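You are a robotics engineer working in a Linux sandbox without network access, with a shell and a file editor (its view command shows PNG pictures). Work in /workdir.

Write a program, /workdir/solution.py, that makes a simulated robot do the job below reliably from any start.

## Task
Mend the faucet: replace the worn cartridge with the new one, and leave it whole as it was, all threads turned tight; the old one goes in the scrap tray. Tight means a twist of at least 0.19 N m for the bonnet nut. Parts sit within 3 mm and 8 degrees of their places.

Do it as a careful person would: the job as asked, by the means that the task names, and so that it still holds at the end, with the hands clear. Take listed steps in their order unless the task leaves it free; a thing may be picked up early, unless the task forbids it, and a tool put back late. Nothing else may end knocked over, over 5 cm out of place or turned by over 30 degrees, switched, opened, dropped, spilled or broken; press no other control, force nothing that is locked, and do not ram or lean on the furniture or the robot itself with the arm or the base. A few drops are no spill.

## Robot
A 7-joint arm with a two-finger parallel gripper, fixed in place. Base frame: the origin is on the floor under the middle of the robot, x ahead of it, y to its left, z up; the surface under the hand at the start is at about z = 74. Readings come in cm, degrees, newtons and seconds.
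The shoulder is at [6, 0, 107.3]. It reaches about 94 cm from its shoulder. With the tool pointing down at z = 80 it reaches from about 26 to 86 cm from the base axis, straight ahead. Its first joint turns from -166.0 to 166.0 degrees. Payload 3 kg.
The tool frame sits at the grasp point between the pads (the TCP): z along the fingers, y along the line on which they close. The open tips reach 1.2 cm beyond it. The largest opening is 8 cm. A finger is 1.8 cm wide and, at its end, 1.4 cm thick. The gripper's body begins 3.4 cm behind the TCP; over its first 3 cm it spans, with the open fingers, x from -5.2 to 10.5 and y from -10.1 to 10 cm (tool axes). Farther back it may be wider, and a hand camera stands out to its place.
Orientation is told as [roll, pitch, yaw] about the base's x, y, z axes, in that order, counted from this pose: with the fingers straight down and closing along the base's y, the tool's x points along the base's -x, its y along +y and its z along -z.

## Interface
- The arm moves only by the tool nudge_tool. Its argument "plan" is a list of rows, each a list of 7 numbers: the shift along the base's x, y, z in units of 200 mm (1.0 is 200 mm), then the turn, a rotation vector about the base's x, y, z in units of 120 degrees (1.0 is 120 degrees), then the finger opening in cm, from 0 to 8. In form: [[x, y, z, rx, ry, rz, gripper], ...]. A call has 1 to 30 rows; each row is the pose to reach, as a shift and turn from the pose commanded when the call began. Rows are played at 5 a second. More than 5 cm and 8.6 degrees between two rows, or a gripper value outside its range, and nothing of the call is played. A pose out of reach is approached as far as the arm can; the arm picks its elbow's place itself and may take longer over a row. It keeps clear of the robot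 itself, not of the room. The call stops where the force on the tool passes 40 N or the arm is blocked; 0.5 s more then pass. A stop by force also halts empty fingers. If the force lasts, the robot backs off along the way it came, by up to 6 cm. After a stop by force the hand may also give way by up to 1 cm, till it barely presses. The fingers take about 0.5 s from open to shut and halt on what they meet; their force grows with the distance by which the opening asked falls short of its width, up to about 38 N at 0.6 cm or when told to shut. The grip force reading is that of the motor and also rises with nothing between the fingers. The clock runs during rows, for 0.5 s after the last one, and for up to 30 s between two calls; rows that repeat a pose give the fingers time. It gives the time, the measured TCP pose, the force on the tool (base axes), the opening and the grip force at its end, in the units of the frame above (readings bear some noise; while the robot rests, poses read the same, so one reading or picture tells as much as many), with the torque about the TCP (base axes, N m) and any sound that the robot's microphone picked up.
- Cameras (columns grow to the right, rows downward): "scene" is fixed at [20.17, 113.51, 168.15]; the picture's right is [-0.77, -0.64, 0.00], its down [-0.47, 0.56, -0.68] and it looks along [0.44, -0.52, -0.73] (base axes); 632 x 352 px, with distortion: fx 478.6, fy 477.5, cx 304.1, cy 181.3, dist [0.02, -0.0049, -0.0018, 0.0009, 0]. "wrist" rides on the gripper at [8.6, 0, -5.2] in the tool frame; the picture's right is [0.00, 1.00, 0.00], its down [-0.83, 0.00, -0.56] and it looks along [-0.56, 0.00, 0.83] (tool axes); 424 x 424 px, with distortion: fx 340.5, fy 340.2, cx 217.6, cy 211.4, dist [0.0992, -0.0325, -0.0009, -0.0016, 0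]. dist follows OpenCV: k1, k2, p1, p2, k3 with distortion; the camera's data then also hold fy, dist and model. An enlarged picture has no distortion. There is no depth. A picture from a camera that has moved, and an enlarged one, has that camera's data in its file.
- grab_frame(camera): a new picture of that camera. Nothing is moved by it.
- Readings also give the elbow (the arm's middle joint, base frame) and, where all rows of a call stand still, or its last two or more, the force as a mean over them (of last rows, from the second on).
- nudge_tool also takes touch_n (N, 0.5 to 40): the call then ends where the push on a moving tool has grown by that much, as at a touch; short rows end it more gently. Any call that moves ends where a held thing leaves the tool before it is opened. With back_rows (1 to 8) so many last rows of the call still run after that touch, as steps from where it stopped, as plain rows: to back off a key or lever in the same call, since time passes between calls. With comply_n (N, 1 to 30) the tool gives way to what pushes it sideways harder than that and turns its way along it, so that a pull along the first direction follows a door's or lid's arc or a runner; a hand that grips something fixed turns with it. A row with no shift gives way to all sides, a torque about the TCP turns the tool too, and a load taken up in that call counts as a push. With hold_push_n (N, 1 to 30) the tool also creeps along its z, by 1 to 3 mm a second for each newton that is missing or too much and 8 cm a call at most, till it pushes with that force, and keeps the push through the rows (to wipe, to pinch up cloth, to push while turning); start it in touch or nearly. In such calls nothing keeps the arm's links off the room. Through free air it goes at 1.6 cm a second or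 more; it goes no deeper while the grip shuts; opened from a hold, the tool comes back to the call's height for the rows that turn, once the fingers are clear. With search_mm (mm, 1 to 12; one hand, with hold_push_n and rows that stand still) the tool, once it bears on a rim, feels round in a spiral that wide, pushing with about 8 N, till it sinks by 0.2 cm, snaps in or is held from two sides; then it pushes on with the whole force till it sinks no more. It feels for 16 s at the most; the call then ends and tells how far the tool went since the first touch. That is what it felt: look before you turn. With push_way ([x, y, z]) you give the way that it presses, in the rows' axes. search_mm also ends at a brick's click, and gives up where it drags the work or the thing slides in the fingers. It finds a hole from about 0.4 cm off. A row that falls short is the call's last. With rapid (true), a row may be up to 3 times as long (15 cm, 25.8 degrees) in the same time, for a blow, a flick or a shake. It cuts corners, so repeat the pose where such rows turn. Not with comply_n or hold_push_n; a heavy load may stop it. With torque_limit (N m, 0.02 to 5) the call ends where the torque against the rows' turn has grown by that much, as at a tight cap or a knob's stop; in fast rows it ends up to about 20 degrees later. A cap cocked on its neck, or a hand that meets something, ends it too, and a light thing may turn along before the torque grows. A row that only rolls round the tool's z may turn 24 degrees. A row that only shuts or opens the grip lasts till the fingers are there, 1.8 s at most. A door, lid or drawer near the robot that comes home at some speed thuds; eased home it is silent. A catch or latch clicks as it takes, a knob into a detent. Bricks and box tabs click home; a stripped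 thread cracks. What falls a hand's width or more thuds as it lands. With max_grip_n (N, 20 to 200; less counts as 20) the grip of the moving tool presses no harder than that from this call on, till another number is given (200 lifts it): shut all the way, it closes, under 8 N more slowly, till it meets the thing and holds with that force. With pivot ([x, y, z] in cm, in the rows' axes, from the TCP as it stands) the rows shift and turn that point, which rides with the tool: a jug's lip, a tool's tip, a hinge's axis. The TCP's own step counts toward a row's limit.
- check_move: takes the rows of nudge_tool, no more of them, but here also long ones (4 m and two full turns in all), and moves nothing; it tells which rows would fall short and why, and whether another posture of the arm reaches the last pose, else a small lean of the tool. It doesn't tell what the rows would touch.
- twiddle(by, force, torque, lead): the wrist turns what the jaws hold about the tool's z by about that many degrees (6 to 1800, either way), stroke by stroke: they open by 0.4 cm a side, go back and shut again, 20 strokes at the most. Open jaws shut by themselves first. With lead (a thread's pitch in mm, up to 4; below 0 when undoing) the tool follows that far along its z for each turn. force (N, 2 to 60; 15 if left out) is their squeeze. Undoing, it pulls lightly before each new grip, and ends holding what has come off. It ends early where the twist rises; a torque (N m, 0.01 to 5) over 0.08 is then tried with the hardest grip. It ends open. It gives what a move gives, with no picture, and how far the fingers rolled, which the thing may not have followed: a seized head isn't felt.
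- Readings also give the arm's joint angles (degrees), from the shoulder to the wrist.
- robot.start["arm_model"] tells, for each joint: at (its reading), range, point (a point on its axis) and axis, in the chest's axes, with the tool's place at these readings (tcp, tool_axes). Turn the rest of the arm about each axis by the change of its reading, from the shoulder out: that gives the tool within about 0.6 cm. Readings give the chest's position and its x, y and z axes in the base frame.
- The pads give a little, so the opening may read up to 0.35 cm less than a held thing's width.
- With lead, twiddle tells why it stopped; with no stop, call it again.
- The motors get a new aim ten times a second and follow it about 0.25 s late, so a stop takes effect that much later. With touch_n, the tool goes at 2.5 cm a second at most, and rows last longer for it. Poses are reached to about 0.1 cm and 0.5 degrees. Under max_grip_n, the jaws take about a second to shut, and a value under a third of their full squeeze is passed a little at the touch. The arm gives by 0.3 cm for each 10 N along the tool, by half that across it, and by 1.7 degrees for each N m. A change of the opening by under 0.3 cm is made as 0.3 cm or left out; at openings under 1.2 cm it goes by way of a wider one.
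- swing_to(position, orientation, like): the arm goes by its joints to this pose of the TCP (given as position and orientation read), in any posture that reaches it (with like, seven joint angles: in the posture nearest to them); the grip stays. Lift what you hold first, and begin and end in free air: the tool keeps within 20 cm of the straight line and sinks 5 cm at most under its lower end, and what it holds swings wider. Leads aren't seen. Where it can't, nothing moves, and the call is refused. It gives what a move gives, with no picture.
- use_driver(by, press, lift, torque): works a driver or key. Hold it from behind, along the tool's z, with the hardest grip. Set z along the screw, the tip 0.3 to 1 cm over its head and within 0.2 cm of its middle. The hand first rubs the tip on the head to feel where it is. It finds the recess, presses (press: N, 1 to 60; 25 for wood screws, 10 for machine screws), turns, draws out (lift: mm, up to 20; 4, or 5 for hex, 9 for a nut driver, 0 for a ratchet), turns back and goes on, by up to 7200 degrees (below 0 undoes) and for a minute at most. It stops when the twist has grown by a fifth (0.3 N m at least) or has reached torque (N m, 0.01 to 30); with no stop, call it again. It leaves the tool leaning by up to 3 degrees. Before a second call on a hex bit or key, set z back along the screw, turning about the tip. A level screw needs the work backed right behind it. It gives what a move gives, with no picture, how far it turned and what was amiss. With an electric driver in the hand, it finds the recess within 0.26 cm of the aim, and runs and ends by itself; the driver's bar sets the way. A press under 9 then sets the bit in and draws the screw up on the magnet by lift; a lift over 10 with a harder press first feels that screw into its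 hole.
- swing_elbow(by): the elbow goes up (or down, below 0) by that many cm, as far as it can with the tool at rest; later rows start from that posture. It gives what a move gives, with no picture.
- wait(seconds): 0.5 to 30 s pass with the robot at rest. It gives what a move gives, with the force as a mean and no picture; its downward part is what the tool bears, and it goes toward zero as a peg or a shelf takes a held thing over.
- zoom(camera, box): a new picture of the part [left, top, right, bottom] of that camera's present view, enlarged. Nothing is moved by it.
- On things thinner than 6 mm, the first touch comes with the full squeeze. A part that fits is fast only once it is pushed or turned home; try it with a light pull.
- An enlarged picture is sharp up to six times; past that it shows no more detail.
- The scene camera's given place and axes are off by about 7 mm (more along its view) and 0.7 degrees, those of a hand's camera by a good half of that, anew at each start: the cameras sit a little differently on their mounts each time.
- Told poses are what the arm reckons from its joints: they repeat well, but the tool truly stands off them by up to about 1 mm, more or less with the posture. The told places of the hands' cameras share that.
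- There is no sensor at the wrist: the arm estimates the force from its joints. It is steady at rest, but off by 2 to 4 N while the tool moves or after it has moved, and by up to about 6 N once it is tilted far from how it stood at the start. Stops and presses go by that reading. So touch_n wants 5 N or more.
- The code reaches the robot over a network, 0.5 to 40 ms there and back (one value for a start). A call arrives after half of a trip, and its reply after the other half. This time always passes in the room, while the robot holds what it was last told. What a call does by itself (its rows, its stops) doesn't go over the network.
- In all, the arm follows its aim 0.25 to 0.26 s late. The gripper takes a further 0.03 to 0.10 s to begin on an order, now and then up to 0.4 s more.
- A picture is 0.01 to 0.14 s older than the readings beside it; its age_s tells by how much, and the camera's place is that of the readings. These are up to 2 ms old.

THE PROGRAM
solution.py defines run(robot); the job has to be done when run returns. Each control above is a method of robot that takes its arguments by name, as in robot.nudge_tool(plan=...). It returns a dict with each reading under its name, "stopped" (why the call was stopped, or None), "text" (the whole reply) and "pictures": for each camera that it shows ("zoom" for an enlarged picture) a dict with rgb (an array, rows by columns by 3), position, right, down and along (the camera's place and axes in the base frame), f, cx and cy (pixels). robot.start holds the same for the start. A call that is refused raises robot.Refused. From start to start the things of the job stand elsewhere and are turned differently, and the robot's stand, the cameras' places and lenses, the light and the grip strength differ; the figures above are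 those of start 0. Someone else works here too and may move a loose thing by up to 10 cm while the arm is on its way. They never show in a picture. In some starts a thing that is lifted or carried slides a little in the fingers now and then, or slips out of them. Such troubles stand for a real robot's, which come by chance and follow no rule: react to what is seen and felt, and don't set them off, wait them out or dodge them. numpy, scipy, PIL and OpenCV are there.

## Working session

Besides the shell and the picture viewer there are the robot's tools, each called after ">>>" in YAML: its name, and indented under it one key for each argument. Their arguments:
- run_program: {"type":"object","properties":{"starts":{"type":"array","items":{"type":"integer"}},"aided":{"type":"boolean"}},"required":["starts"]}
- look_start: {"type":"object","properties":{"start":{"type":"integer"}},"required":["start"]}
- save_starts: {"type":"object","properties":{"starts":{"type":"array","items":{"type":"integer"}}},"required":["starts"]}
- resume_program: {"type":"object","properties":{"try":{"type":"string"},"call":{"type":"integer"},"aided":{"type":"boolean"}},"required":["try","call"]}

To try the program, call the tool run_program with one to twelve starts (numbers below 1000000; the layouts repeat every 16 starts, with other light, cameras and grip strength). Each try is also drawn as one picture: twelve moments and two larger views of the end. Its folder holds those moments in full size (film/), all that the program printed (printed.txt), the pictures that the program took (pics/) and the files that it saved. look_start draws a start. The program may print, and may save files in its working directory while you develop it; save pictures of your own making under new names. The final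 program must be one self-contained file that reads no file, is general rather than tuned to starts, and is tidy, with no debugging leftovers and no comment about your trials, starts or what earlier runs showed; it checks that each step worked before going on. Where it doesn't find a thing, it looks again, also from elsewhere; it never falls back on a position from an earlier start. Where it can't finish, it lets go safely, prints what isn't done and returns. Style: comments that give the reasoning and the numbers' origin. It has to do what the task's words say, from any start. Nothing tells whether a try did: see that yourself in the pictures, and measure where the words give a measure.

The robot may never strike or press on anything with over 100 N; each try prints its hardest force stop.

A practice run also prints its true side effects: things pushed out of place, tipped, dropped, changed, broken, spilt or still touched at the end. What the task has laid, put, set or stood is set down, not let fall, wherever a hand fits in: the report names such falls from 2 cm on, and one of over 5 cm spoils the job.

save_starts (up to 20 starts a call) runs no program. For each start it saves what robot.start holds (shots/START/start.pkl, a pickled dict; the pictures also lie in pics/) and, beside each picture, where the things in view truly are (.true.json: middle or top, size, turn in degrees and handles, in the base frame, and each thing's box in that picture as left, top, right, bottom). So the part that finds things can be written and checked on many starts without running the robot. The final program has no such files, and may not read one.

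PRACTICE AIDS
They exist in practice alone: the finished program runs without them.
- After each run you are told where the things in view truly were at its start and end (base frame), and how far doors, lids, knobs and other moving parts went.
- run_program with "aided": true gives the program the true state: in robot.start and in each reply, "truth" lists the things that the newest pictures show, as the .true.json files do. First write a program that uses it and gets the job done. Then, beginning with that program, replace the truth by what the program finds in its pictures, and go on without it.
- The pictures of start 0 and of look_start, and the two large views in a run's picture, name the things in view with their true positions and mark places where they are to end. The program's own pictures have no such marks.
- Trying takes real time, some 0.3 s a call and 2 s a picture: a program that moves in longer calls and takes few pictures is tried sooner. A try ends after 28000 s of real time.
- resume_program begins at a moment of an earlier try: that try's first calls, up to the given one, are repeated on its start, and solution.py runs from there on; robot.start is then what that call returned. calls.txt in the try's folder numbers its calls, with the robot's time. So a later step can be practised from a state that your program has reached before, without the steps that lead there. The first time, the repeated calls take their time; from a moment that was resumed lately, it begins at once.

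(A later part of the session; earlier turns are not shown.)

```bash
cd /workdir && sed -n 420,860p solution.py
```

```text
        bearing = arm.bearing(mark)
        axes = hand(bearing + wrist, lean)
        point = eye.facing(mark, axes, distance, right, down)
        point[2] = max(point[2], mark[2] + 5)      # fingers and camera stay over the handle
        point = next((p for p in (point - back * along(bearing) for back in range(7))
                      if arm.reaches(p, axes)), None)
        if point is None or not arm.arc(point, axes, settle=2):
            continue
        spread = 3.0 if len(sightings) < 7 else 1.5
        view = eye.zoom(mark, spread)
        seen = nearest_mark(view, mark, spread)
        if seen is not None:
            sightings.append((view, seen[0]))
            (eye.offset, eye.axes), squares, miss = fit_mount(eye, sightings, guess)
        elif not sightings and distance < 17:
            break
    if len(sightings) >= 9 and miss < 0.05 and abs(squares[0, 2] - guess[0, 2]) < 3:
        return squares
    eye.offset, eye.axes = eye.told
    return None


def find_faucet(robot, arm, eye):
    """Sweeps the table with the wrist camera, first where the scene camera points."""
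    level = TABLE + MARK_HEIGHT
    scene = robot.start['pictures']['scene']
    hint = View(scene, *told_pose(scene)).on_level([scene['cx'], scene['cy']], TABLE)
    arm.line(at_height(arm.p, max(arm.p[2], level + 14)))
    for radius, distance in ((70, 28), (50, 28), (74, 20)):
        for swing in (0, 18, -18, 36, -36, 54, -54):
            bearing = arm.bearing(hint) + swing
            axes = hand(bearing)
            if not arm.arc(eye.facing(arm.around(bearing, radius, level), axes, distance), axes, settle=1):
                continue
            for _, squares in find_marks(eye.look(), level, slack=2.2):
                mark = squares.mean(0)
                closer = nearest_mark(eye.zoom(mark, 3.0), mark, 2.0) if arm.radius(mark) < 84 else None
                if closer is not None:
                    squares = calibrate(arm, eye, closer[1])
                    if squares is not None:
                        return squares
                    break
    raise Trouble('the faucet was not found')


# ------------------------------------------------------------ shapes of parts

SPACING = 0.25      # between the points that stand for an edge
SKIN = 0.04         # a ray has to run this deep in a body to count as blocked


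def circle(radius, z):
    """Points on a level circle, and the directions out from its middle."""
    outward = along(np.linspace(0, 360, int(2 * np.pi * radius / SPACING) + 4, endpoint=False))
    return radius * outward + z * UP, outward


def stretch(a, b):
    """Points along a straight edge, and its direction at each."""
    count = max(3, round(norm(b - a) / SPACING))
    points = a + (b - a) * ((np.arange(count) + 0.5) / count)[:, None]
    return points, np.tile((b - a) / norm(b - a), (count, 1))


class Shape:
    """A body turned from an outline of (radius, height) pairs, with boxes fixed to it.

    The outline runs outward along the foot, then up. A box is two opposite corners."""

    def __init__(self, outline, boxes=()):
        self.outline = np.array(outline, float)
        self.boxes = np.array(boxes, float).reshape(-1, 2, 3)
        self.radius = max([self.outline[:, 0].max(), *self.boxes[:, 1, 1]])
        self.height = max([self.outline[:, 1].max(), *self.boxes[:, 1, 2]])
        self.middle = self.height / 2 * UP
        self.walls = list(zip(self.outline, np.roll(self.outline, -1, 0)))

        self.section = np.zeros((int(self.height / SKIN) + 4, int(self.radius / SKIN) + 3), np.uint8)
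        cv2.fillPoly(self.section, [np.rint(self.outline / SKIN + [0, 1]).astype(np.int32)], 1)
        self.section = cv2.erode(self.section, np.ones((3, 3), np.uint8)).astype(bool)

        edges = [circle(*corner) for corner in self.outline if corner[0] > 0]
        edges = [(points, np.cross(UP, outward)) for points, outward in edges]
        skin = [circle(*(a + (b - a) * share))[0][::3] for a, b in self.walls if max(a[0], b[0]) > 0
                for share in np.arange(0.25, norm(b - a), 0.6) / norm(b - a)]
        for low, high in self.boxes:
            corners = [np.where(pick, high, low) for pick in np.ndindex(2, 2, 2)]
            edges += [stretch(a, b) for a, b in combinations(corners, 2) if np.count_nonzero(a - b) == 1]
            for axis, side in np.ndindex(3, 2):
                face = np.array([low, high])
                face[:, axis] = face[side, axis]
                skin.append(stretch(*face)[0][1:-1])
        self.creases = [np.vstack(column) for column in zip(*edges)]
        self.skin = np.vstack(skin)
        self.points = np.vstack([self.creases[0], self.skin])
        self.bulk = self.points.mean(0)
        self.size = norm(self.points - self.bulk).max()

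    def contains(self, points):
        rows, columns = self.section.shape
        row = np.clip(points[..., 2] / SKIN + 1.5, 0, rows - 1).astype(int)
        column = np.minimum(np.hypot(points[..., 0], points[..., 1]) / SKIN + 0.5, columns - 1).astype(int)
        inside = self.section[row, column]
        for low, high in self.boxes:
            inside |= ((points > low + SKIN) & (points < high - SKIN)).all(-1)
        return inside

    def edges(self, camera):
        """Creases, and the lines where round walls turn away from a camera (in the body's axes)."""
        edges = [self.creases]
        for a, b in self.walls:
            if b[1] - a[1] > SPACING and a[0] > 0:
                grazing = (a[0] + (camera[2] - a[1]) * (b[0] - a[0]) / (b[1] - a[1])) / (norm(camera[:2]) + 1e-9)
                for side in (-1, 1) if abs(grazing) < 1 else ():
                    outward = along(heading(camera) + side * np.degrees(np.arccos(grazing)))
                    edges.append(stretch(a[0] * outward + a[1] * UP, b[0] * outward + b[1] * UP))
        return [np.vstack(column) for column in zip(*edges)]


# Measured in enlarged pictures. Small chamfers count as one edge through their middle.
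LUGS_AND_STEM = [[(1.75, -0.21, 0.06), (2.02, 0.21, 1.06)], [(-2.02, -0.21, 0.06), (-1.75, 0.21, 1.06)],
                 [(-0.43, -0.43, 5.4), (0.43, 0.43, 8.17)]]
SHOULDER_AND_NECK = [(1.75, 3.4), (1.2, 3.4), (1.2, 5.29), (1.1, 5.4), (0, 5.4)]
WORN_SHAPE = Shape([(0, 0), (1.73, 0.08)] + SHOULDER_AND_NECK, LUGS_AND_STEM)
NEW_SHAPE = Shape([(0, 0), (1.73, 0.08), (1.76, 1.34), (1.76, 1.68)] + SHOULDER_AND_NECK, LUGS_AND_STEM)
RING_SHAPE = Shape([(1.26, 0.07), (1.845, 0.03), (1.845, 0.78), (1.25, 0.73)])
NUT_SHAPE = Shape([(2.1, 0), (2.37, 0), (2.37, 4.66), (1.26, 4.7), (1.28, 4.4), (2.1, 4.4)])
LIMIT_SHAPE = Shape([(0.71, 0.08), (1.135, 0.03), (1.135, 0.77), (0.7, 0.72)])
DOME_SHAPE = Shape([(2.55, 0), (2.75, 0), (2.75, 5.1), (1.6, 6.4), (1.25, 6.4), (1.25, 6.25), (2.55, 5.0)])
HANDLE_SHAPE = Shape([(0, 0), (2.0, 0.03), (2.0, 2.27), (1.72, 2.7), (0, 2.7)],
                     [[(1.8, -0.85, 1.85), (9.18, 0.85, 2.5)],          # lever
                      [(0.58, -0.61, 2.7), (1.06, 0.61, 2.71)]])        # mark
TRAY_SHAPE = Shape([(0, 0), (0, 3.0)], [[(-6.5, -5.5, 0), (6.5, 5.5, 3.0)]])


def tint(rgb):
    """Warmth, greenness and lightness, as logarithms: another light only adds a constant to them."""
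    r, g, b = np.moveaxis(np.log(np.asarray(rgb, np.float32) + 15), -1, 0)
    return np.stack([r - b, 2 * g - r - b, (r + g + b) / 3], -1)


# Colours are told against the table's wood, which stays within 0.16 in warmth and 0.03 in greenness.
COLOURS = {
    'wood': lambda warm, green, light: (abs(warm) < 0.22) & (abs(green) < 0.07),
    'chrome': lambda warm, green, light: (abs(warm + 0.4) < 0.24) & (abs(green + 0.08) < 0.15),
    'white': lambda warm, green, light: (abs(warm + 0.45) < 0.25) & (light > -0.3),
    'red': lambda warm, green, light: (warm > 0.2) & (green < -0.4),
    'brass': lambda warm, green, light: (warm > 0.28) & (green > 0.04),
    'blue': lambda warm, green, light: warm < -0.7,
    # The new cartridge has the worn one's shape and brown stem, so blue counts against brown.
    'brown': lambda warm, green, light: 1 * ((abs(warm - 0.2) < 0.3) & (abs(green + 0.22) < 0.17)) - (warm < -0.7),
}


def spins(step, period=360):
    return [turn('z', angle) for angle in np.arange(0, period, step)]


def lying(tilt, period=360, rolls=(np.eye(3),)):
    return [yaw @ turn('y', tilt) @ roll for yaw in spins(12, period) for roll in rolls]


# The ways in which things lie on a table. On its side, the handle sinks until the lever touches.
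UPRIGHT, UPSIDE_DOWN = np.eye(3), turn('x', 180)
CUP_RESTS = [UPRIGHT, UPSIDE_DOWN] + lying(90)
DOME_RESTS = CUP_RESTS + lying(131.5)         # on its cone
RING_RESTS = [UPRIGHT] + lying(90, 180)
CARTRIDGE_RESTS = spins(15, 180) + lying(91, rolls=spins(60, 180))
HANDLE_RESTS = [yaw @ turn('y', sag) @ turn('x', roll)
                for roll, sag in ((0, 0), (90, 7), (180, 0), (270, 7)) for yaw in spins(8)]

STANDING, LYING = 0, 1


def stance_of(axes):
    """Quarter turns from upright: standing, lying, or 2 for upside down."""
    return round(tilt_of(axes) / 90)


@dataclass(eq=False)
class Part:
    """What a thing looks like, where it sits in the faucet and how it is held."""
    name: str
    shape: Shape
    rests: list
    colour: str
    coloured: float         # the least share of its surface that shows the colour
    period: float = 0       # after this turn it is the same again; 0 if it is round
    seat: float = 0         # height of its foot over the table, in the faucet
    width: float = 0        # between the pads
    pinch: tuple = ()       # how far from its foot it is held: standing, lying, upside down
    depth: float = 0.6      # how far beyond the TCP that is
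    steady: float = 22      # let go with less tilt than this, it rocks upright
    tail: tuple = ()        # its other end, by which to move it when it lies in a corner


# Seats and widths follow from the shapes. Each steady tilt stays a quarter or so under the one at
# which the part's weight passes over its rim: 52 degrees for the handle, 35 for a cartridge.
HANDLE = Part('handle', HANDLE_SHAPE, HANDLE_RESTS, 'chrome', 0.2, 360, 17.95, 4.0, (1.3, 0.6, 0.6),
              steady=38, tail=(6.5, 0, 2.2))
DOME = Part('dome', DOME_SHAPE, DOME_RESTS, 'chrome', 0.08, 0, 11.5, 5.5, (4.65, 4.0, 1.0), tail=(0, 0, 0.6))
LIMIT = Part('limit ring', LIMIT_SHAPE, RING_RESTS, 'red', 0.5, 0, 17.1, 2.3, (0.4, 0.4, 0.4), 0.95, 55)
NUT = Part('bonnet nut', NUT_SHAPE, CUP_RESTS, 'brass', 0.3, 0, 11.6, 4.8, (4.3, 3.7, 1.0), 0.7, tail=(0, 0, 0.6))
RING = Part('pressure ring', RING_SHAPE, RING_RESTS, 'white', 0.3, 0, 15.1, 3.7, (0.5, 0.4, 0.4), 0.95, 55)
WORN = Part('worn cartridge', WORN_SHAPE, CARTRIDGE_RESTS, 'brown', 0.15, 180, 11.7, 2.4, (4.45, 4.75, 4.45),
            tail=(0, 0, 7.4))
NEW = Part('new cartridge', NEW_SHAPE, CARTRIDGE_RESTS, 'blue', 0.2, 180, 11.7, 2.4, (4.45, 4.75, 4.45),
           tail=(0, 0, 7.4))
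TRAY = Part('scrap tray', TRAY_SHAPE, [], 'red', 0.7)


# ------------------------------------------------- fitting shapes to pictures
# A pose is (place of the foot's middle, axes). Chrome mirrors the table, so parts are
# recognised by their edges, and colour only says where to look.

def placed(pose, points):
    return pose[0] + points @ pose[1].T


def behind_fingers(view, points, margin=0.0):
    """Which points lie in the fingers or behind them, as the camera sees it."""
    rays = view.origin + unit(points - view.origin)[..., None, :] * np.arange(8, 14, 0.25)[:, None]
    x, y, z = np.moveaxis((rays - view.tool[0]) @ view.tool[1], -1, 0)
    beside = abs(y) - view.width / 2
    within = (beside > -margin) & (beside < 2.0 - 0.5 * z + margin) & (abs(x) < 1.1 + margin) & (z < 1.3 + margin)
    return (within & (np.arange(8, 14, 0.25) < norm(points - view.origin)[..., None])).any(-1)


def unhidden(view, shape, pose, points):
    """Which of a body's points are hidden neither by itself, the fingers nor a known other body."""
    toward = unit((view.origin - pose[0]) @ pose[1] - points)
    rays = points[:, None] + toward[:, None] * np.arange(0.1, 8, 0.12)[:, None]
    blocked = shape.contains(rays)
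    for other, (place, axes) in view.others:
        blocked |= other.contains((placed(pose, rays) - place) @ axes)
    return ~blocked.any(1) & ~behind_fingers(view, placed(pose, points))


def visible_edges(view, shape, pose):
    """The edge points that the view should show, with their pixels and the normals there."""
    points, directions = shape.edges((view.origin - pose[0]) @ pose[1])
    keep = unhidden(view, shape, pose, points)
    pixels = view.project(placed(pose, points[keep]))
    ahead = view.project(placed(pose, points[keep] + 0.01 * directions[keep])) - pixels
    return points[keep], pixels, unit(ahead)[:, ::-1] * [1, -1]


def edge_field(view, blur):
    """Each pixel's contrast, squared, along twice the angle of its gradient: light-to-dark and
    dark-to-light then count alike. Logarithms take out the light, and hue counts 2.5-fold."""
    if blur not in view.fields:
        logs = np.log(cv2.GaussianBlur(view.rgb.astype(np.float32), (0, 0), blur) + 15)
        logs += 1.5 * (logs - logs.mean(-1, keepdims=True))
        dx, dy = (cv2.Sobel(logs, -1, *order) * blur / 3 for order in ((1, 0), (0, 1)))
        view.fields[blur] = np.stack([(dx * dx - dy * dy).sum(-1), (2 * dx * dy).sum(-1)], -1)
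    return view.fields[blur]


def doubled(normals):
    return np.stack([normals[..., 0] ** 2 - normals[..., 1] ** 2, 2 * normals.prod(-1)], -1)


def contrast_across(field, pixels, normals):
    values = sample(field, pixels)
    return (values * doubled(normals)).sum(-1), norm(values)


def share_found(found, pixels, normals):
    """Averages how well edge points were found. Points that fall together count once, and the
    mean is a geometric one over two directions, so that one long line is not enough."""
    def size(weights):
        return np.sqrt(np.maximum(np.maximum(weights.sum(-1), 0) ** 2 - norm(weights @ doubled(normals)) ** 2, 0))
    if len(pixels) < 12:
        return np.zeros(found.shape[:-1])
    apart = np.ptp(pixels, axis=0).max() / 40
    weights = 1 / np.exp(-(norm(pixels[:, None] - pixels) / apart) ** 2).sum(1)
    return size(found * weights) / (size(weights) + 1e-9)


FAINT = 0.2 ** 2     # the squared contrast of strong wood grain


def match_edges(view, shape, pose, window):
    """For each visible edge point: how far off (cm) the picture's edge lies, and how surely."""
    points, pixels, normals = visible_edges(view, shape, pose)
    shown = view.shows(pixels, 4)
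    points, pixels, normals = points[shown], pixels[shown], normals[shown]
    scale = view.f / norm(placed(pose, shape.middle) - view.origin)
    spread = max(window * scale, 0.8)
    steps = np.arange(-2.5 * spread - 1, 2.5 * spread + 1, 0.5)
    across, total = contrast_across(edge_field(view, 1.0), pixels[:, None] + normals[:, None] * steps[:, None],
                                    normals[:, None])
    across = np.maximum(2 * across - total, 0)        # none is left of an edge 30 degrees askew
    before, here, after = across[:, :-2], across[:, 1:-1], across[:, 2:]
    peaks = steps[1:-1] + 0.25 * (after - before) / np.maximum(2 * here - before - after, 1e-9)
    odds = ((here > before) & (here >= after)) * here / (here + FAINT) * np.exp(-0.5 * (peaks / spread) ** 2)
    return points, normals / scale, (odds * peaks).sum(1) / (odds.sum(1) + 1e-9) / scale, odds.max(1)


def fit(views, shape, guess, slack, frame=np.eye(3), reach=0.4):
    """Moves a pose until the shape's edges lie on those in the views. Returns it with the share
    of edges that were found. slack: how far it may shift along and turn about frame's axes."""
    pivot = placed(guess, shape.middle)

    def moved(x):
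        spin = rotation(frame @ x[3:])
        return pivot + frame @ x[:3] + spin @ (guess[0] - pivot), spin @ guess[1]

    x = np.zeros(6)
    for window in np.geomspace(reach, 0.035, 12):
        pose = moved(x)
        rows, misses = [np.diag(1 / np.array(slack, float))], [-x / slack]
        for view in views:
            points, normals, offsets, sureness = match_edges(view, shape, pose, window)
            pixels = view.project(placed(pose, points))
            slopes = np.stack([((view.project(placed(moved(x + 1e-3 * change), points)) - pixels) * normals).sum(-1)
                               for change in np.eye(6)], -1) / 1e-3
            weight = np.sqrt(sureness) / (2 * window)       # neighbours err alike, hence the 2
            rows.append(slopes * weight[:, None])
            misses.append(offsets * weight)
        x += np.linalg.lstsq(np.vstack(rows), np.concatenate(misses), rcond=None)[0]
    pose = moved(x)
    shares_found = []
    for view in views:
        points, normals, _, sureness = match_edges(view, shape, pose, 0.05)
        shares_found.append(share_found(sureness, view.project(placed(pose, points)), unit(normals)))
    return pose, np.mean(shares_found)


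def coloured(view, colour, wood):
    if colour not in view.fields:
        tints = tint(cv2.GaussianBlur(view.rgb, (0, 0), 1)) - wood
        view.fields[colour] = COLOURS[colour](*np.moveaxis(tints, -1, 0)).astype(np.float32)
    return view.fields[colour]


def colour_scores(view, part, wood, axes, places):
    """For each place, 1 if enough of the part's surface would show its colour, else less."""
    skin = part.shape.skin[::len(part.shape.skin) // 80 + 1]
    skin = skin[unhidden(view, part.shape, (places.mean(0), axes), skin)]
    pixels = view.project(places[:, None] + skin @ axes.T)
    share = sample(coloured(view, part.colour, wood), pixels).sum(1) / np.maximum(view.shows(pixels).sum(1), 5)
    return np.clip(share / part.coloured, 0, 1)


def edge_scores(view, shape, axes, places):
    """For each place, how well the shape's edges agree with the view's, to within about 0.2."""
    points, pixels, normals = visible_edges(view, shape, (places.mean(0), axes))
    every = len(points) // 100 + 1
    points, pixels, normals = points[::every], pixels[::every], normals[::every]
    blur = max(1.0, round(0.09 * view.f / norm(places.mean(0) - view.origin)))
    across, total = contrast_across(edge_field(view, blur), view.project(places[:, None] + points @ axes.T), normals)
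    return share_found(across / (total + FAINT), pixels, normals)


def recognise(views, part, wood, options, slack, frame=np.eye(3), tries=8, whole=False):
    """Tries the part at all options, which are (axes, places), fits the most promising ones and
    returns the best pose with its score from 0 to 1. Colour counts if the wood's tint is given.
    With whole, all of the part has to be in view."""
    def likelihood(axes, places):
        if wood is None:
            return np.ones(len(places))
        colour = np.mean([colour_scores(view, part, wood, axes, places) for view in views], 0)
        if not whole:
            return colour
        points = places[:, None] + part.shape.creases[0][::12] @ axes.T
        return colour * np.mean([view.shows(view.project(points)) for view in views], (0, 2)) ** 2

    rough = []
    for axes, places in options:
        scores = sum(edge_scores(view, part.shape, axes, places) for view in views) * likelihood(axes, places)
        rough.append((scores.max(), (places[scores.argmax()], axes)))
    rough.sort(key=lambda entry: -entry[0])
    fits = []
    for _, guess in rough[:tries]:
        pose, found = fit(views, part.shape, guess, slack, frame, reach=0.25)
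        fits.append((pose, found * likelihood(pose[1], pose[0][None])[0]))
    return max(fits, key=lambda entry: entry[1])


def find_tray(view, wood, point):
    """The pose of the tray near a point on the table, and a score by its size. Its footprint is
    what looks red both at the level of its floor and at that of its rim."""
    cells = point + grid(12, 12, 0, step=0.2).reshape(121, 121, 3)
    red = coloured(view, TRAY.colour, wood)
    inside = sample(red, view.project(cells)) * sample(red, view.project(cells + TRAY.shape.height * UP)) > 0.5
    _, labels = cv2.connectedComponents(cv2.morphologyEx(inside.astype(np.uint8), cv2.MORPH_OPEN, np.ones((5, 5))))
    if not labels.any():
        return (point, UPRIGHT), 0.0
    largest = labels == np.bincount(labels[labels > 0]).argmax()
    middle, size, angle = cv2.minAreaRect(cells[largest][:, :2].astype(np.float32))
    misfit = abs(np.sort(size)[::-1] + 0.2 - 2 * TRAY.shape.boxes[0, 1, :2]).max()
    return (at_height(middle, point[2]), turn('z', angle + 90 * (size[0] < size[1]))), 1 - misfit / 2


def best_spin(view, shape, pose):
    """Turns a pose about its own axis to where lugs and stem agree best with the view. Their
    edges lie close together and the stem is square, so a fit alone may settle on the wrong ones."""
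    def agreement(angle):
        points, _, _, sureness = match_edges(view, shape, (pose[0], pose[1] @ turn('z', angle)), 0.025)
        on_boxes = ((points[:, None] >= shape.boxes[:, 0]) & (points[:, None] <= shape.boxes[:, 1])).all(-1).any(-1)
        return sureness[on_boxes].sum() / (on_boxes.sum() + 10)
    angles = np.arange(-90, 90)
    scores = np.convolve(np.pad([agreement(angle) for angle in angles], 2, 'wrap'), [1, 2, 3, 2, 1], 'valid')
    return pose[0], pose[1] @ turn('z', angles[scores.argmax()])


def grid(*spans, step=0.3):
    """Offsets along x, y and z, each within its span either way."""
    lines = [step * np.arange(-round(span / step), round(span / step) + 1) for span in spans]
    return np.stack(np.meshgrid(*lines), -1).reshape(-1, 3)


def as_option(pose):
    return pose[1], pose[0][None]


def resting(part, point, within):
    """Options for a part that rests on the level of a point, its bulk within a distance of it."""
    options = []
    for axes in part.rests:
        body = part.shape.points @ axes.T
        options.append((axes, point - at_height(body.mean(0), body[:, 2].min()) + grid(within, within, 0)))
    return options


def blobs(view, part, wood, level):
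    """Points on the table where a patch of the part's colour and size lies, the plainest first."""
    size = part.shape.radius
    cells = view.on_level(view.centre, level + size / 2) + grid(30, 30, 0, step=0.25).reshape(241, 241, 3)
    pixels = view.project(cells)
    seen = view.shows(pixels) & ~behind_fingers(view, cells, 0.4)

    def blurred(colour, spread):
        return cv2.GaussianBlur(sample(coloured(view, colour, wood), pixels) * seen, (0, 0), spread * size / 0.25)
    standing_out = (blurred(part.colour, 0.7) - 1.3 * blurred(part.colour, 1.8)) * (0.2 + blurred('wood', 1.8))
    peaks = (standing_out == cv2.dilate(standing_out, np.ones((17, 17)))) & (standing_out > 0.015)
    return [at_height(cell, level) for cell in cells[peaks][np.argsort(-standing_out[peaks])]]


# ----------------------------------------------------- what stands on the table
```

```bash
cd /workdir && python - <<'E'
from PIL import Image, ImageDraw
import glob
ims=[]
for s in range(200,212):
    im=Image.open(f'runs/046_start{s}/film.png').convert('RGB')
    c=im.crop((0,622,640,978))
    ImageDraw.Draw(c).text((5,5),str(s),fill=(255,255,0))
    ims.append(c)
W=Image.new('RGB',(640*3,356*4))
for i,c in enumerate(ims): W.paste(c,(640*(i%3),356*(i//3)))
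W.save('tmp/ends046.png')
E
```

```text
(no output)
```

View /workdir/tmp/ends046.png

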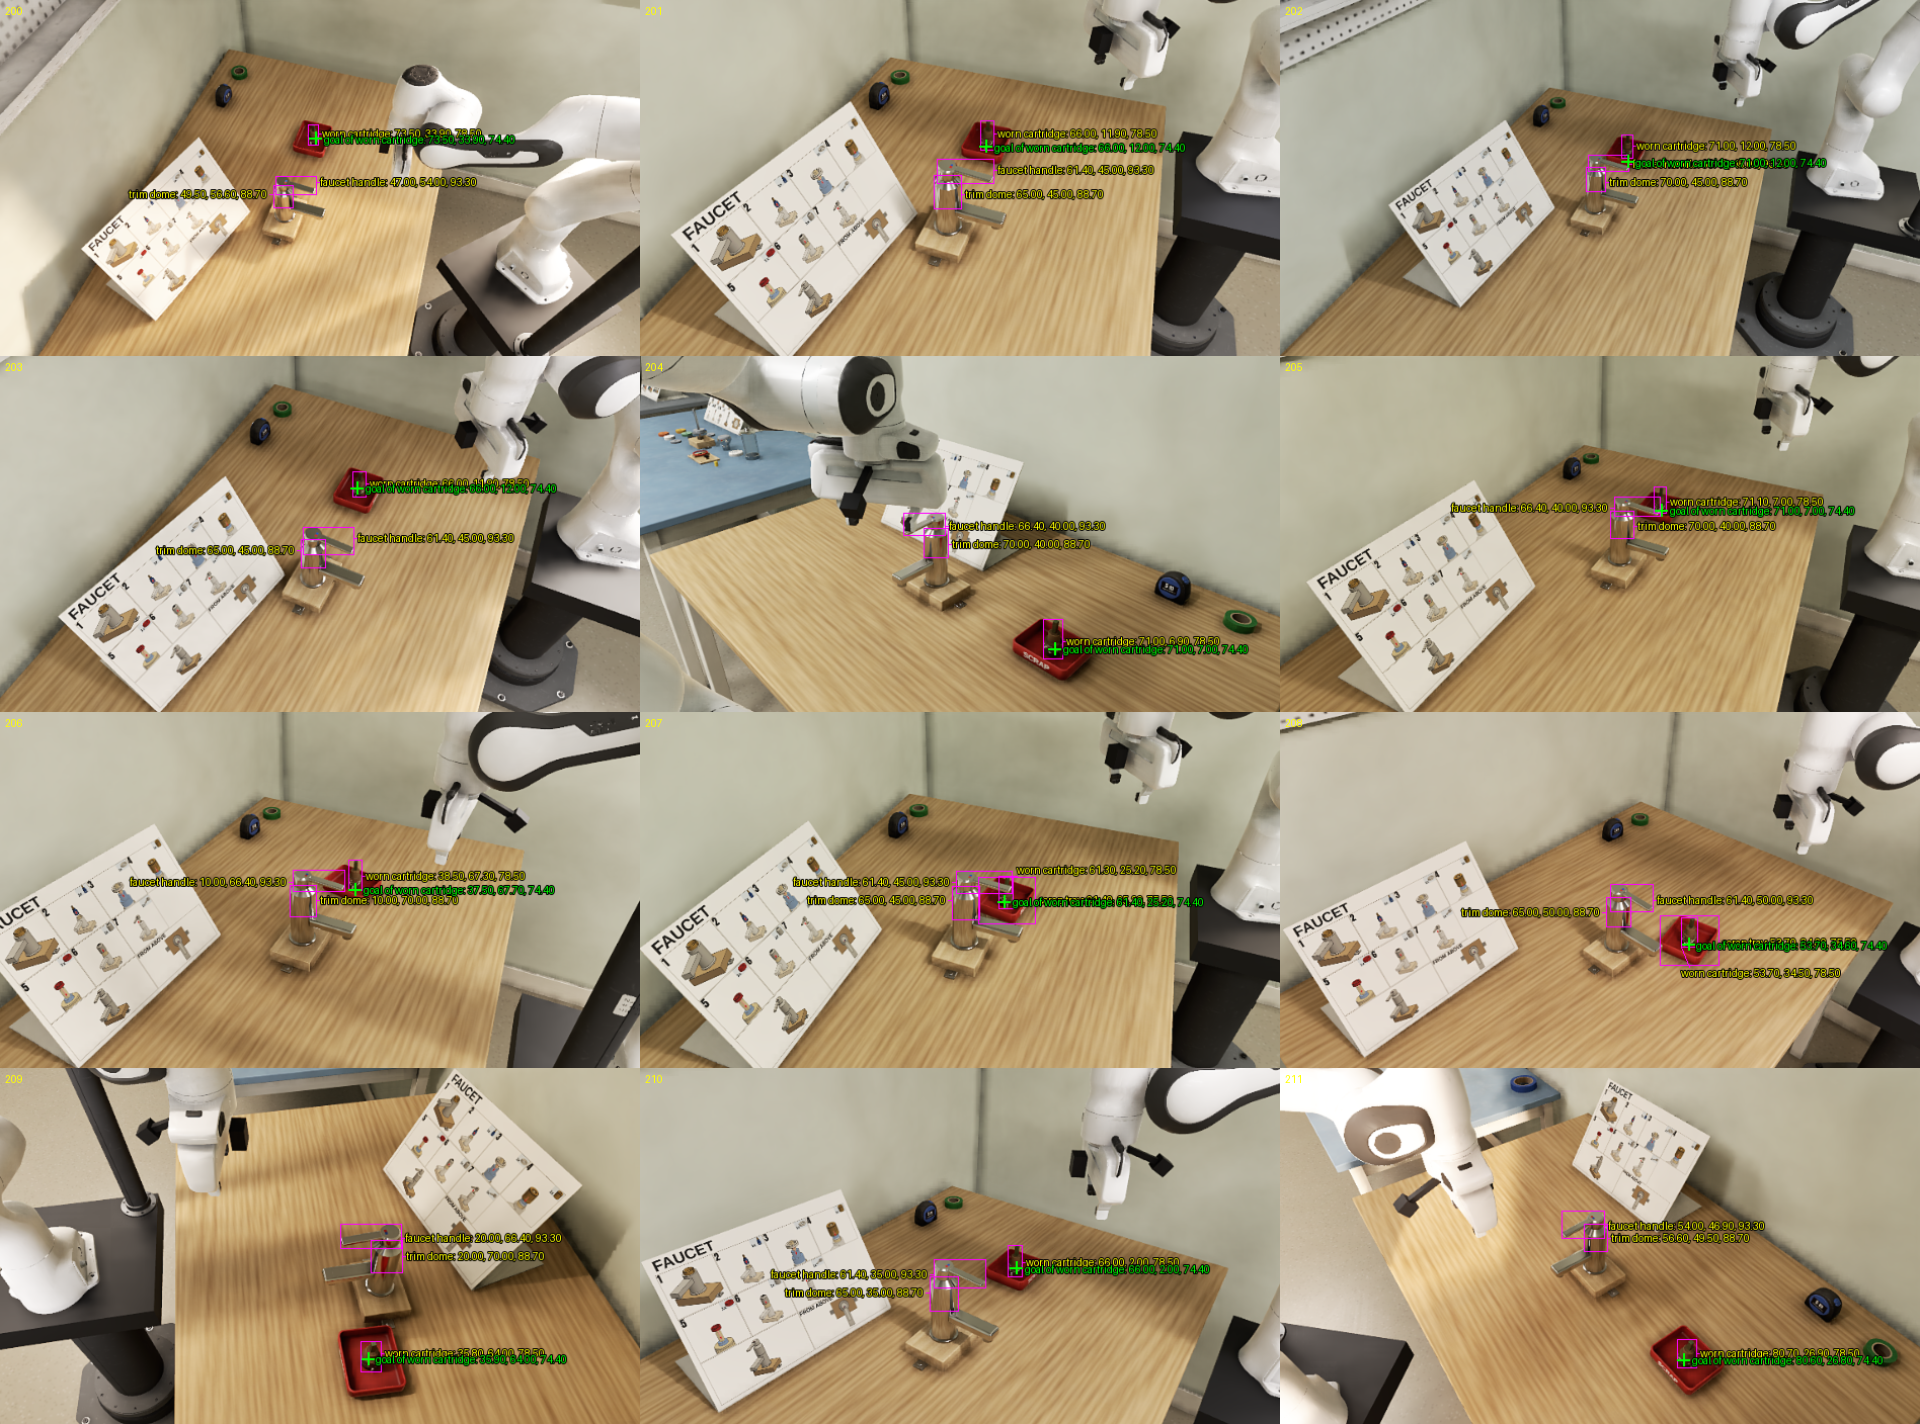

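```bash
cd /workdir && sed -n 860,1290p solution.py
```

```text
# ----------------------------------------------------- what stands on the table

STEM_TOP = 19.9       # over the table, in the faucet
CRUISE = 10.0         # nothing travels lower over the table: a cartridge stands 8.2 high


@dataclass
class Box:
    """Something in the way: a rectangle seen from above, between two heights."""
    middle: np.ndarray
    heading: float
    half: tuple
    bottom: float
    top: float
    rounding: float = 0.0
    hollow: bool = False      # only its walls count

    def outside(self, points):
        local = abs(((points - self.middle) @ turn('z', self.heading))[..., :2]) - self.half + self.rounding
        return norm(np.maximum(local, 0)) + np.minimum(local.max(-1), 0) - self.rounding

    def beside(self, points):
        return abs(self.outside(points) + 0.3) - 0.3 if self.hollow else self.outside(points)

    def gap(self, points):
        return np.maximum(self.beside(points), np.maximum(points[..., 2] - self.top, self.bottom - points[..., 2]))


def box_round(part, pose):
    points = placed(pose, part.shape.points)
    middle, size, angle = cv2.minAreaRect(points[:, :2].astype(np.float32))
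    rounding = min(size) / 2 if part is not TRAY and abs(pose[1][2, 2]) > 0.9 else 0.0
    return Box(at_height(middle, 0), angle, np.array(size) / 2, points[:, 2].min(), points[:, 2].max(),
               rounding, hollow=part is TRAY)


def lattice(xs, ys, zs):
    return np.stack(np.meshgrid(xs, ys, zs), -1).reshape(-1, 3)


# Points on the hand's outside, in tool axes.
HAND_BODY = np.vstack([
    lattice(np.linspace(-3.0, 3.0, 5), np.linspace(-10.1, 10.1, 15), [-3.4, -6.2, -9.0]),
    lattice(np.linspace(-5.2, 10.5, 12), [-1.7, 0, 1.7], [-3.4, -7.0]),       # camera and its bracket
    *(circle(radius, z)[0][::12] for radius, z in ((5.5, -13), (6, -17), (10, -21), (6, -27)))])    # wrist


def finger_points(opening):
    half = opening / 2
    return np.vstack([lattice([-0.9, 0.9], [-half - 1.4, -half, half, half + 1.4], [1.2]),
                      lattice([-1.1, 1.1], [-half - 2.6, half + 2.6], [-1.5])])


class Bench:
    """The faucet's place, where each part was last seen, and a 1 cm map of the bare table."""

    def __init__(self, arm, squares, views):
        # Seen from the spout, red is on the right; the mark lies 0.93 in front of the axis.
        self.spout = heading(squares[1] - squares[0]) + 90
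        self.level = squares[:, 2].mean() - MARK_HEIGHT
        self.foot = at_height(squares.mean(0) - 0.93 * along(self.spout), self.level)
        self.poses = {part: self.seat(part) for part in (WORN, RING, NUT, LIMIT, DOME, HANDLE)}

        steps = np.arange(-100.0, 101.0)
        self.cells = at_height(arm.shoulder, self.level) + lattice(steps, steps, [0]).reshape(201, 201, 3)
        self.radius = norm((self.cells - arm.shoulder)[..., :2])
        # Most of what the first views show is table.
        colours = np.vstack([self.colours(view)[1] for view in views])
        self.wood = np.median(tint(colours), 0)
        self.warmth = np.median(colours[:, 0] - colours[:, 2])
        self.bare = np.zeros(self.radius.shape, bool)
        for view in views:
            self.see(view)

    def colours(self, view):
        pixels = view.project(self.cells)
        shown = view.shows(pixels)
        return shown, sample(cv2.GaussianBlur(view.rgb, (0, 0), 1.5), pixels[shown]).astype(np.float32)

    def see(self, view):
        """Notes bare table. Wood keeps its red less blue in sun and shade; floor and paper
        stay under two thirds of it."""
        shown, colours = self.colours(view)
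        self.bare[shown] |= (colours[:, 0] - colours[:, 2] > 0.68 * self.warmth) & ~is_red(colours)

    def lookup(self, values, points):
        index = np.clip(np.rint(points[..., :2] - self.cells[0, 0, :2]), 0, 200).astype(int)
        return values[index[..., 1], index[..., 0]]

    def room(self):
        """For each cell, how far the bare table extends all round it."""
        return cv2.distanceTransform(cv2.medianBlur(self.bare.astype(np.uint8), 3), cv2.DIST_L2, 5)

    def ground(self):
        """For each cell, how high unknown things may stand there. They are taken to rise from
        their outline as the instruction card does: at 60 degrees, up to 26."""
        known = np.any([box.outside(self.cells) < 2 for box in self.boxes()], 0)
        inward = cv2.distanceTransform((~(self.bare | known)).astype(np.uint8), cv2.DIST_L2, 5)
        return self.level + np.clip(1.73 * (inward - 0.8), 0, 26)

    def seat(self, part):
        """A part's pose in the faucet: the lever points along the spout, the lugs across it."""
        return self.foot + part.seat * UP, turn('z', self.spout + (0 if part is HANDLE else 90))

    def on_post(self, pose):
        return norm((pose[0] - self.foot)[:2]) < 3 and pose[0][2] > self.level + 10

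    def mounted(self):
        return [part for part, pose in self.poses.items() if self.on_post(pose)]

    def boxes(self, without=()):
        """The faucet's block, body and spout, and the parts."""
        z = self.level
        return [Box(self.foot, self.spout, (5.0, 7.0), z, z + 3),
                Box(self.foot, self.spout, (2.8, 2.8), z, z + 13, rounding=2.8),
                Box(self.foot + 7.9 * along(self.spout), self.spout, (5.5, 1.7), z + 7.4, z + 12.1),
                *(box_round(part, pose) for part, pose in self.poses.items() if part not in without)]

    def supports(self, point, within=0.0):
        """The levels of the surfaces that come within a distance of a point: table, block, tray."""
        raised = [(self.boxes()[0], 3.0)] + [(box_round(TRAY, pose), 0.4) for pose in [self.poses.get(TRAY)] if pose]
        levels = [self.level + rise for box, rise in raised if box.outside(point) < within]
        return levels + [self.level] * all(box.outside(point) > -within for box, _ in raised)

    def in_tray(self, part, pose):
        points = placed(pose, part.shape.points)
        return box_round(TRAY, self.poses[TRAY]).outside(points).max() < 0.2 and points[:, 2].min() < self.level + 1

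    def headroom(self, points, ground):
        """How much higher these points have to be to pass over everything with 1.5 to spare."""
        tops = np.maximum(self.lookup(ground, points) + 1.5, self.level + CRUISE)
        for box in self.boxes():
            tops = np.where(box.outside(points) < 2.5, np.maximum(tops, box.top + 1.5), tops)
        return (tops - points[..., 2]).max(-1)

    def free_spots(self, reach_out):
        """Places to put a thing that extends by reach_out, the best first: with room for the hand,
        which is 10 long to each side, well within the arm's reach, and near the faucet."""
        cells = self.cells[::2, ::2][(self.radius[::2, ::2] > 38) & (self.radius[::2, ::2] < 70)]
        room, boxes = self.room(), self.boxes()

        def spare(points):
            # The hand's body passes over whatever is no higher than 4.
            gaps = [box.outside(points) + 5 * (box.top < self.level + 4) for box in boxes]
            return np.minimum(np.min(gaps, 0), self.lookup(room, points) + 2.5)
        score = np.minimum(np.minimum(spare(cells), spare(cells + reach_out) + 4), 13.5)
        score -= 0.05 * norm(cells - self.foot)
        return cells[np.argsort(-score)[:40]]

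    def lookouts(self, near):
        """Points 16 apart that cover the table within reach, the nearest first."""
        near_wood = cv2.dilate(self.bare.astype(np.uint8), np.ones((5, 5))) > 0
        cells = self.cells[::16, ::16][(near_wood & (abs(self.radius - 57) < 29))[::16, ::16]]
        return cells[np.argsort(norm(cells - near))]


# ------------------------------------------------------------------- the job

# The share of its edges that a part has to show. Brown or chrome on wood hides about half of
# them. Less will do where two views agree, or where the part has only just been seen.
SEEN, SEEN_TWICE, STILL_SEEN = 0.45, 0.4, 0.3
TOUCH = 7.0           # N; the force reading wanders by up to 4 while the arm moves
SHUT = 0.2            # empty fingers close further than this
PLAY = 2.2            # the open fingers are this much wider than the part
DRAW_BACK = 6.0       # takes leaning fingers out from under the handle's lever
ENGAGED = 0.8         # a part that catches on an edge stays 1 or more above its seat
# How far a fit may move a pose: three shifts, three turns.
ON_TABLE = (0.4, 0.4, 0.04, 1, 1, 8)
ON_POST = (0.1, 0.1, 0.4, 3, 3, 8)
ANYHOW = (0.5, 0.5, 0.5, 10, 10, 10)
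UNMOVED = (0.06, 0.1, 0.06, 1, 1.5, 3)        # this and the next along the tool's axes
SLID = (0.3, 0.1, 0.3, 2, 8, 8)


def better(plain, other):
    """Of two (pose, score), the plain one unless the other is clearly better."""
    return other if other[1] > plain[1] + 0.03 else plain


def squeezed(part, pose):
    """A part's pose in tool axes once the pads have squared it up and centred it."""
    top = pose[1][:, 2]
    spin = turn_onto(top, unit(top * ([1, 0, 1] if abs(top[1]) < 0.8 else [0, 1, 0])))
    pads = part.depth * UP
    place, axes = pads + spin @ (pose[0] - pads), spin @ pose[1]
    span = between_fingers(placed((place, axes), part.shape.points), 0.5)     # not what grazes their edges
    return place - [0, np.mean(span), 0], axes


def between_fingers(points, half_width=1.0):
    """From where to where along the line of closing these points (tool axes) lie between the fingers."""
    x, y, z = points.T
    y = y[(abs(x) < half_width) & (z < 1.2)]
    return (y.min(), y.max()) if y.size else (0.0, 0.0)


class Mender:
    """The job, from single moves and looks up to its list of steps."""

    def __init__(self, robot):
        self.robot = robot
        self.arm = Arm(robot)
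        self.eye = Eye(robot, self.arm)
        self.bench = None
        self.held = None      # the part in the fingers
        self.hold = None      # its pose in tool axes
        self.gripped = 0.0    # the opening at which it was taken
        self.mishaps = []     # the hand's poses where the present step went wrong
        self.fallen = set()   # parts that slipped out and have not been set down since

    def survey(self):
        """Finds the faucet, maps the table round it, and finds the tray and the new cartridge."""
        arm = self.arm
        squares = find_faucet(self.robot, arm, self.eye)
        views = []
        for bearing in arm.bearing(squares[0]) + np.array([30, 0, -30, -60]):
            arm.arc(arm.around(bearing, 36, TABLE + 38), hand(bearing), settle=1)
            views.append(self.eye.look())
        self.bench = bench = Bench(arm, squares, views)
        self.yaw = bench.spout + 180      # the hand's usual turn: its camera over the spout
        for part in (TRAY, NEW):
            hints = [point for view in views for point in self.likely_places(view, part)[:1]]
            bench.poses[part] = self.search(part, min(hints, key=lambda p: norm(p - bench.foot), default=bench.foot))

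    # ---- moving

    def body(self):
        """Points on the hand and on what it holds, in tool axes."""
        load = [placed(self.hold, self.held.shape.points[::4])] if self.held else []
        return np.vstack([HAND_BODY, finger_points(max(self.arm.opening, self.arm.width)), *load])

    def check(self, arrived):
        """Ends the step if the load is gone or the arm did not get where it was sent."""
        arm, bench = self.arm, self.bench
        if self.held and not arrived:
            arm.note(self.robot.wait(seconds=1.0))
        # Fingers that lose a part may close on something thinner instead, such as the stem.
        if self.held and arm.width < max(min(self.gripped, self.held.width) - 0.5, SHUT):
            part, self.held = self.held, None
            self.fallen.add(part)
            # Until it is seen again, take it to be where it would be most in the way.
            near_post = norm((arm.p - bench.foot)[:2]) < 8
            bench.poses[part] = (bench.foot + STEM_TOP * UP if near_post else at_height(arm.p, bench.level), UPRIGHT)
            raise Again(f'the {part.name} slipped out of the fingers')
        if not arrived:
            raise Again('the arm was stopped on its way')

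    def travel(self, point, axes):
        """Goes to a pose: up, round the base as low as is safe, and down."""
        arm = self.arm
        if norm((point - arm.aim[0])[:2]) < 1.5 and angle_between(axes, arm.aim[1]) < 10:
            way = [(at_height(point, max(point[2], arm.aim[0][2])), axes)]
        else:
            if arm.cramped or abs(arm.joints[2]) > 90:
                arm.unwind(float(arm.bearing(self.bench.foot)))
            way = arm.way_round(point, axes)
            body, ground = self.body(), self.bench.ground()
            heights = np.array([p[2] + self.bench.headroom(p + body @ a.T, ground) for p, a in way])
            heights = np.max([np.pad(heights, 1, 'edge')[i:i + len(way)] for i in range(3)], 0)
            way = [(at_height(p, z), a) for (p, a), z in zip(way, heights)]
            way[-1] = (at_height(point, max(point[2], heights[-1])), axes)
        arrived = arm.follow(way + [(point, axes)], 3.5, settle=2)
        arm.trust_readings(0.25)
        self.check(arrived)

    def feel_to(self, point, step):
        """Goes straight to a point until something is touched. True if nothing was."""
        arrived = self.arm.line(point, step=step, touch_n=TOUCH)
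        self.check(arrived or 'left the tool' not in self.arm.text)
        return arrived

    def rise(self, by):
        self.check(self.arm.line(at_height(self.arm.aim[0], self.arm.p[2] + by), step=1.5))

    def draw_back(self):
        place, axes = self.arm.aim
        self.check(self.arm.line(place - DRAW_BACK * axes[:, 2], step=1.5))

    def let_go(self):
        """Takes the push off the held part, opens, and draws back along the fingers: rising
        straight up, a leaning finger would lift the handle's lever."""
        arm, part = self.arm, self.held
        self.rise(0.05)
        self.bench.poses[part] = self.load_pose()
        self.held = None
        self.fallen.discard(part)
        arm.grip(arm.width + PLAY)
        self.draw_back()

    # ---- looking

    def face(self, point, distance, turned=0):
        """Brings the camera to look at a point from about that far. False if it cannot."""
        arm = self.arm
        axes = hand(arm.bearing(point) + turned)
        places = [self.eye.facing(point, axes, distance) + outward * along(arm.bearing(point))
                  for outward in sorted(range(-12, 7, 2), key=abs)]
        body, ground = self.body() @ axes.T, self.bench.ground()
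        for place in places:
            place[2] += max(self.bench.headroom(place + body, ground), 0)
            if arm.reaches(place, axes):
                if not self.held:
                    arm.opening = OPEN
                try:
                    self.travel(place, axes)
                except Again:
                    if not (arm.fell_short and arm.opening == OPEN):      # for a look, nearly there will do
                        raise
                return True
        return False

    def zoom(self, point, radius):
        view = self.eye.zoom(point, radius)
        self.bench.see(view)
        return view

    def likely_places(self, view, part):
        bench = self.bench
        table = cv2.dilate(bench.bare.astype(np.uint8), np.ones((13, 13)))
        return [point for point in blobs(view, part, bench.wood, bench.level)
                if bench.lookup(table, point) and 22 < self.arm.radius(point) < 92]

    def close_up(self, part, point):
        """An enlarged picture that shows the whole part if its bulk is within 3 of a point."""
        return self.zoom(at_height(point, self.bench.level + part.shape.radius / 2), part.shape.size + 3)

    def look_at(self, part, point, views):
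        """Looks for a part that lies in any way within about 3 of a point. Gives (pose, score)."""
        bench = self.bench
        if part is TRAY:
            return find_tray(views[-1], bench.wood, at_height(point, bench.level))
        within = 4.5 if part is HANDLE else 2.7
        options = [option for level in bench.supports(point, within)
                   for option in resting(part, at_height(point, level), within)]
        flat = recognise(views, part, bench.wood, options, ON_TABLE, tries=12, whole=True)
        pose, score = better(flat, recognise(views, part, bench.wood, [as_option(flat[0])], ANYHOW, whole=True))
        return (best_spin(views[-1], part.shape, pose) if part is NEW and tilt_of(pose[1]) < 10 else pose), score

    def look_again(self, part, pose):
        """Looks whether a part on the table is where it was. Gives (pose, score)."""
        if part is TRAY:
            return find_tray(self.close_up(part, pose[0]), self.bench.wood, pose[0])
        view = self.zoom(placed(pose, part.shape.bulk), part.shape.size + 1.5)
        return recognise([view], part, None, [(pose[1], pose[0] + grid(0.6, 0.6, 0))], ON_TABLE)

    def look_on_post(self, part):
        """Looks for a part anywhere on the faucet's axis, straight or askew. Gives (pose, score)."""
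        bench = self.bench
        seat, axes = bench.seat(part)
        above = bench.poses[part][0][2] - seat[2] > ENGAGED
        self.travel(at_height(seat, bench.level + (30 if above else 23.5)), hand(self.yaw))
        view = self.zoom(seat + part.shape.middle + 2 * above * UP, 4.6 + 2 * above)
        view.others = [(WORN_SHAPE, bench.seat(WORN))] * (part not in (WORN, NEW))
        column = seat + np.arange(-0.15, STEM_TOP - part.seat + 0.5, 0.15)[:, None] * UP
        turns = spins(15, part.period) if part.period else [UPRIGHT]
        straight = recognise([view], part, bench.wood, [(axes @ t, places) for t in turns
                                                      for places in (column[:8], column[8:])], ON_POST)
        if straight[1] > SEEN + 0.1:
            return (best_spin(view, part.shape, straight[0]), straight[1]) if part is NEW else straight
        tilts = [rotation(tilt * along(side)) for tilt in (12, 25, 40) for side in range(0, 360, 45)] + [UPSIDE_DOWN]
        middles = (column[::2, None] + part.shape.middle + grid(0.9, 0.9, 0)).reshape(-1, 3)
        options = [(tilt @ axes @ t, middles - tilt @ part.shape.middle) for tilt in tilts for t in turns[::2]]
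        return better(straight, recognise([view], part, bench.wood, options, ANYHOW))

    def search(self, part, near):
        """Looks all over the table for a part, beginning near a point, and from several sides."""
        bench = self.bench
        lookouts = bench.lookouts(near)
        tour = ([(near, 0), (near, 75)] + [(point, 0) for point in lookouts[:6]] + [(near, -75), (near, 150)]
                + [(point, 0) for point in lookouts[6:]] + [(point, 75) for point in lookouts])
        for point, turned in tour:
            if not self.face(point, 28, turned):
                continue
            view = self.eye.look()
            bench.see(view)
            hints = [self.look_at(part, place, [self.close_up(part, place)])
                     for place in self.likely_places(view, part)[:4]]
            for hint, score in sorted(hints, key=lambda entry: -entry[1])[:2]:
                # What only looks like the part from one side does not from another.
                bulk = placed(hint, part.shape.bulk)
                views = [self.close_up(part, bulk) for by in (-30, 30)
                         if score > STILL_SEEN and self.face(bulk, 17 + part.shape.size, turned + by)]
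                if len(views) == 1 and self.face(bulk, 17 + part.shape.size, turned):
                    views.append(self.close_up(part, bulk))
                if views:
                    pose, score = self.look_at(part, bulk, views)
                    if score > SEEN_TWICE:
                        return pose
        raise Trouble(f'the {part.name} was not found')

    def locate(self, part):
        """A part's pose now: it is looked for where it should be, then everywhere."""
        bench = self.bench
        last = bench.poses[part]
        bulk = placed(last, part.shape.bulk)
        if bench.on_post(last):
            pose, score = self.look_on_post(part)
        else:
            self.face(bulk, 17 + part.shape.size)
            pose, score = self.look_again(part, last)
        if score < SEEN:
            bench.poses[part] = (at_height(bulk, bench.level), UPRIGHT)
            pose = self.search(part, bench.poses[part][0])
        bench.poses[part] = pose
        return pose

    def still_there(self, part, pose):
        pose, score = self.look_again(part, pose)
        if score < STILL_SEEN:
            raise Again(f'the {part.name} is no longer where it was')
        self.bench.poses[part] = pose
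        return pose

    def load_pose(self):
        return placed((self.arm.p, self.arm.axes), self.hold[0]), self.arm.axes @ self.hold[1]

    def measure_load(self):
        """Looks how the held part sits in the fingers now, for it may have slid or turned."""
        arm, part = self.arm, self.held
        self.check(True)
        view = self.eye.zoom(arm.p + 2 * arm.axes[:, 2], 4.8)
        pose = self.load_pose()
        pads = arm.p + part.depth * arm.axes[:, 2]

        def slid(tilts, shifts):
            turns = [rotation(tilt * arm.axes[:, 1]) for tilt in tilts]
            return recognise([view], part, None, [(t @ pose[1], pads + t @ (pose[0] - pads) + shifts @ arm.axes.T)
                                                for t in turns], SLID, arm.axes, tries=4)
        found = better(recognise([view], part, None, [as_option(pose)], UNMOVED, arm.axes),
                       slid(range(-20, 21, 10), grid(0.9, 0, 1.2)))
        if found[1] < SEEN:
```

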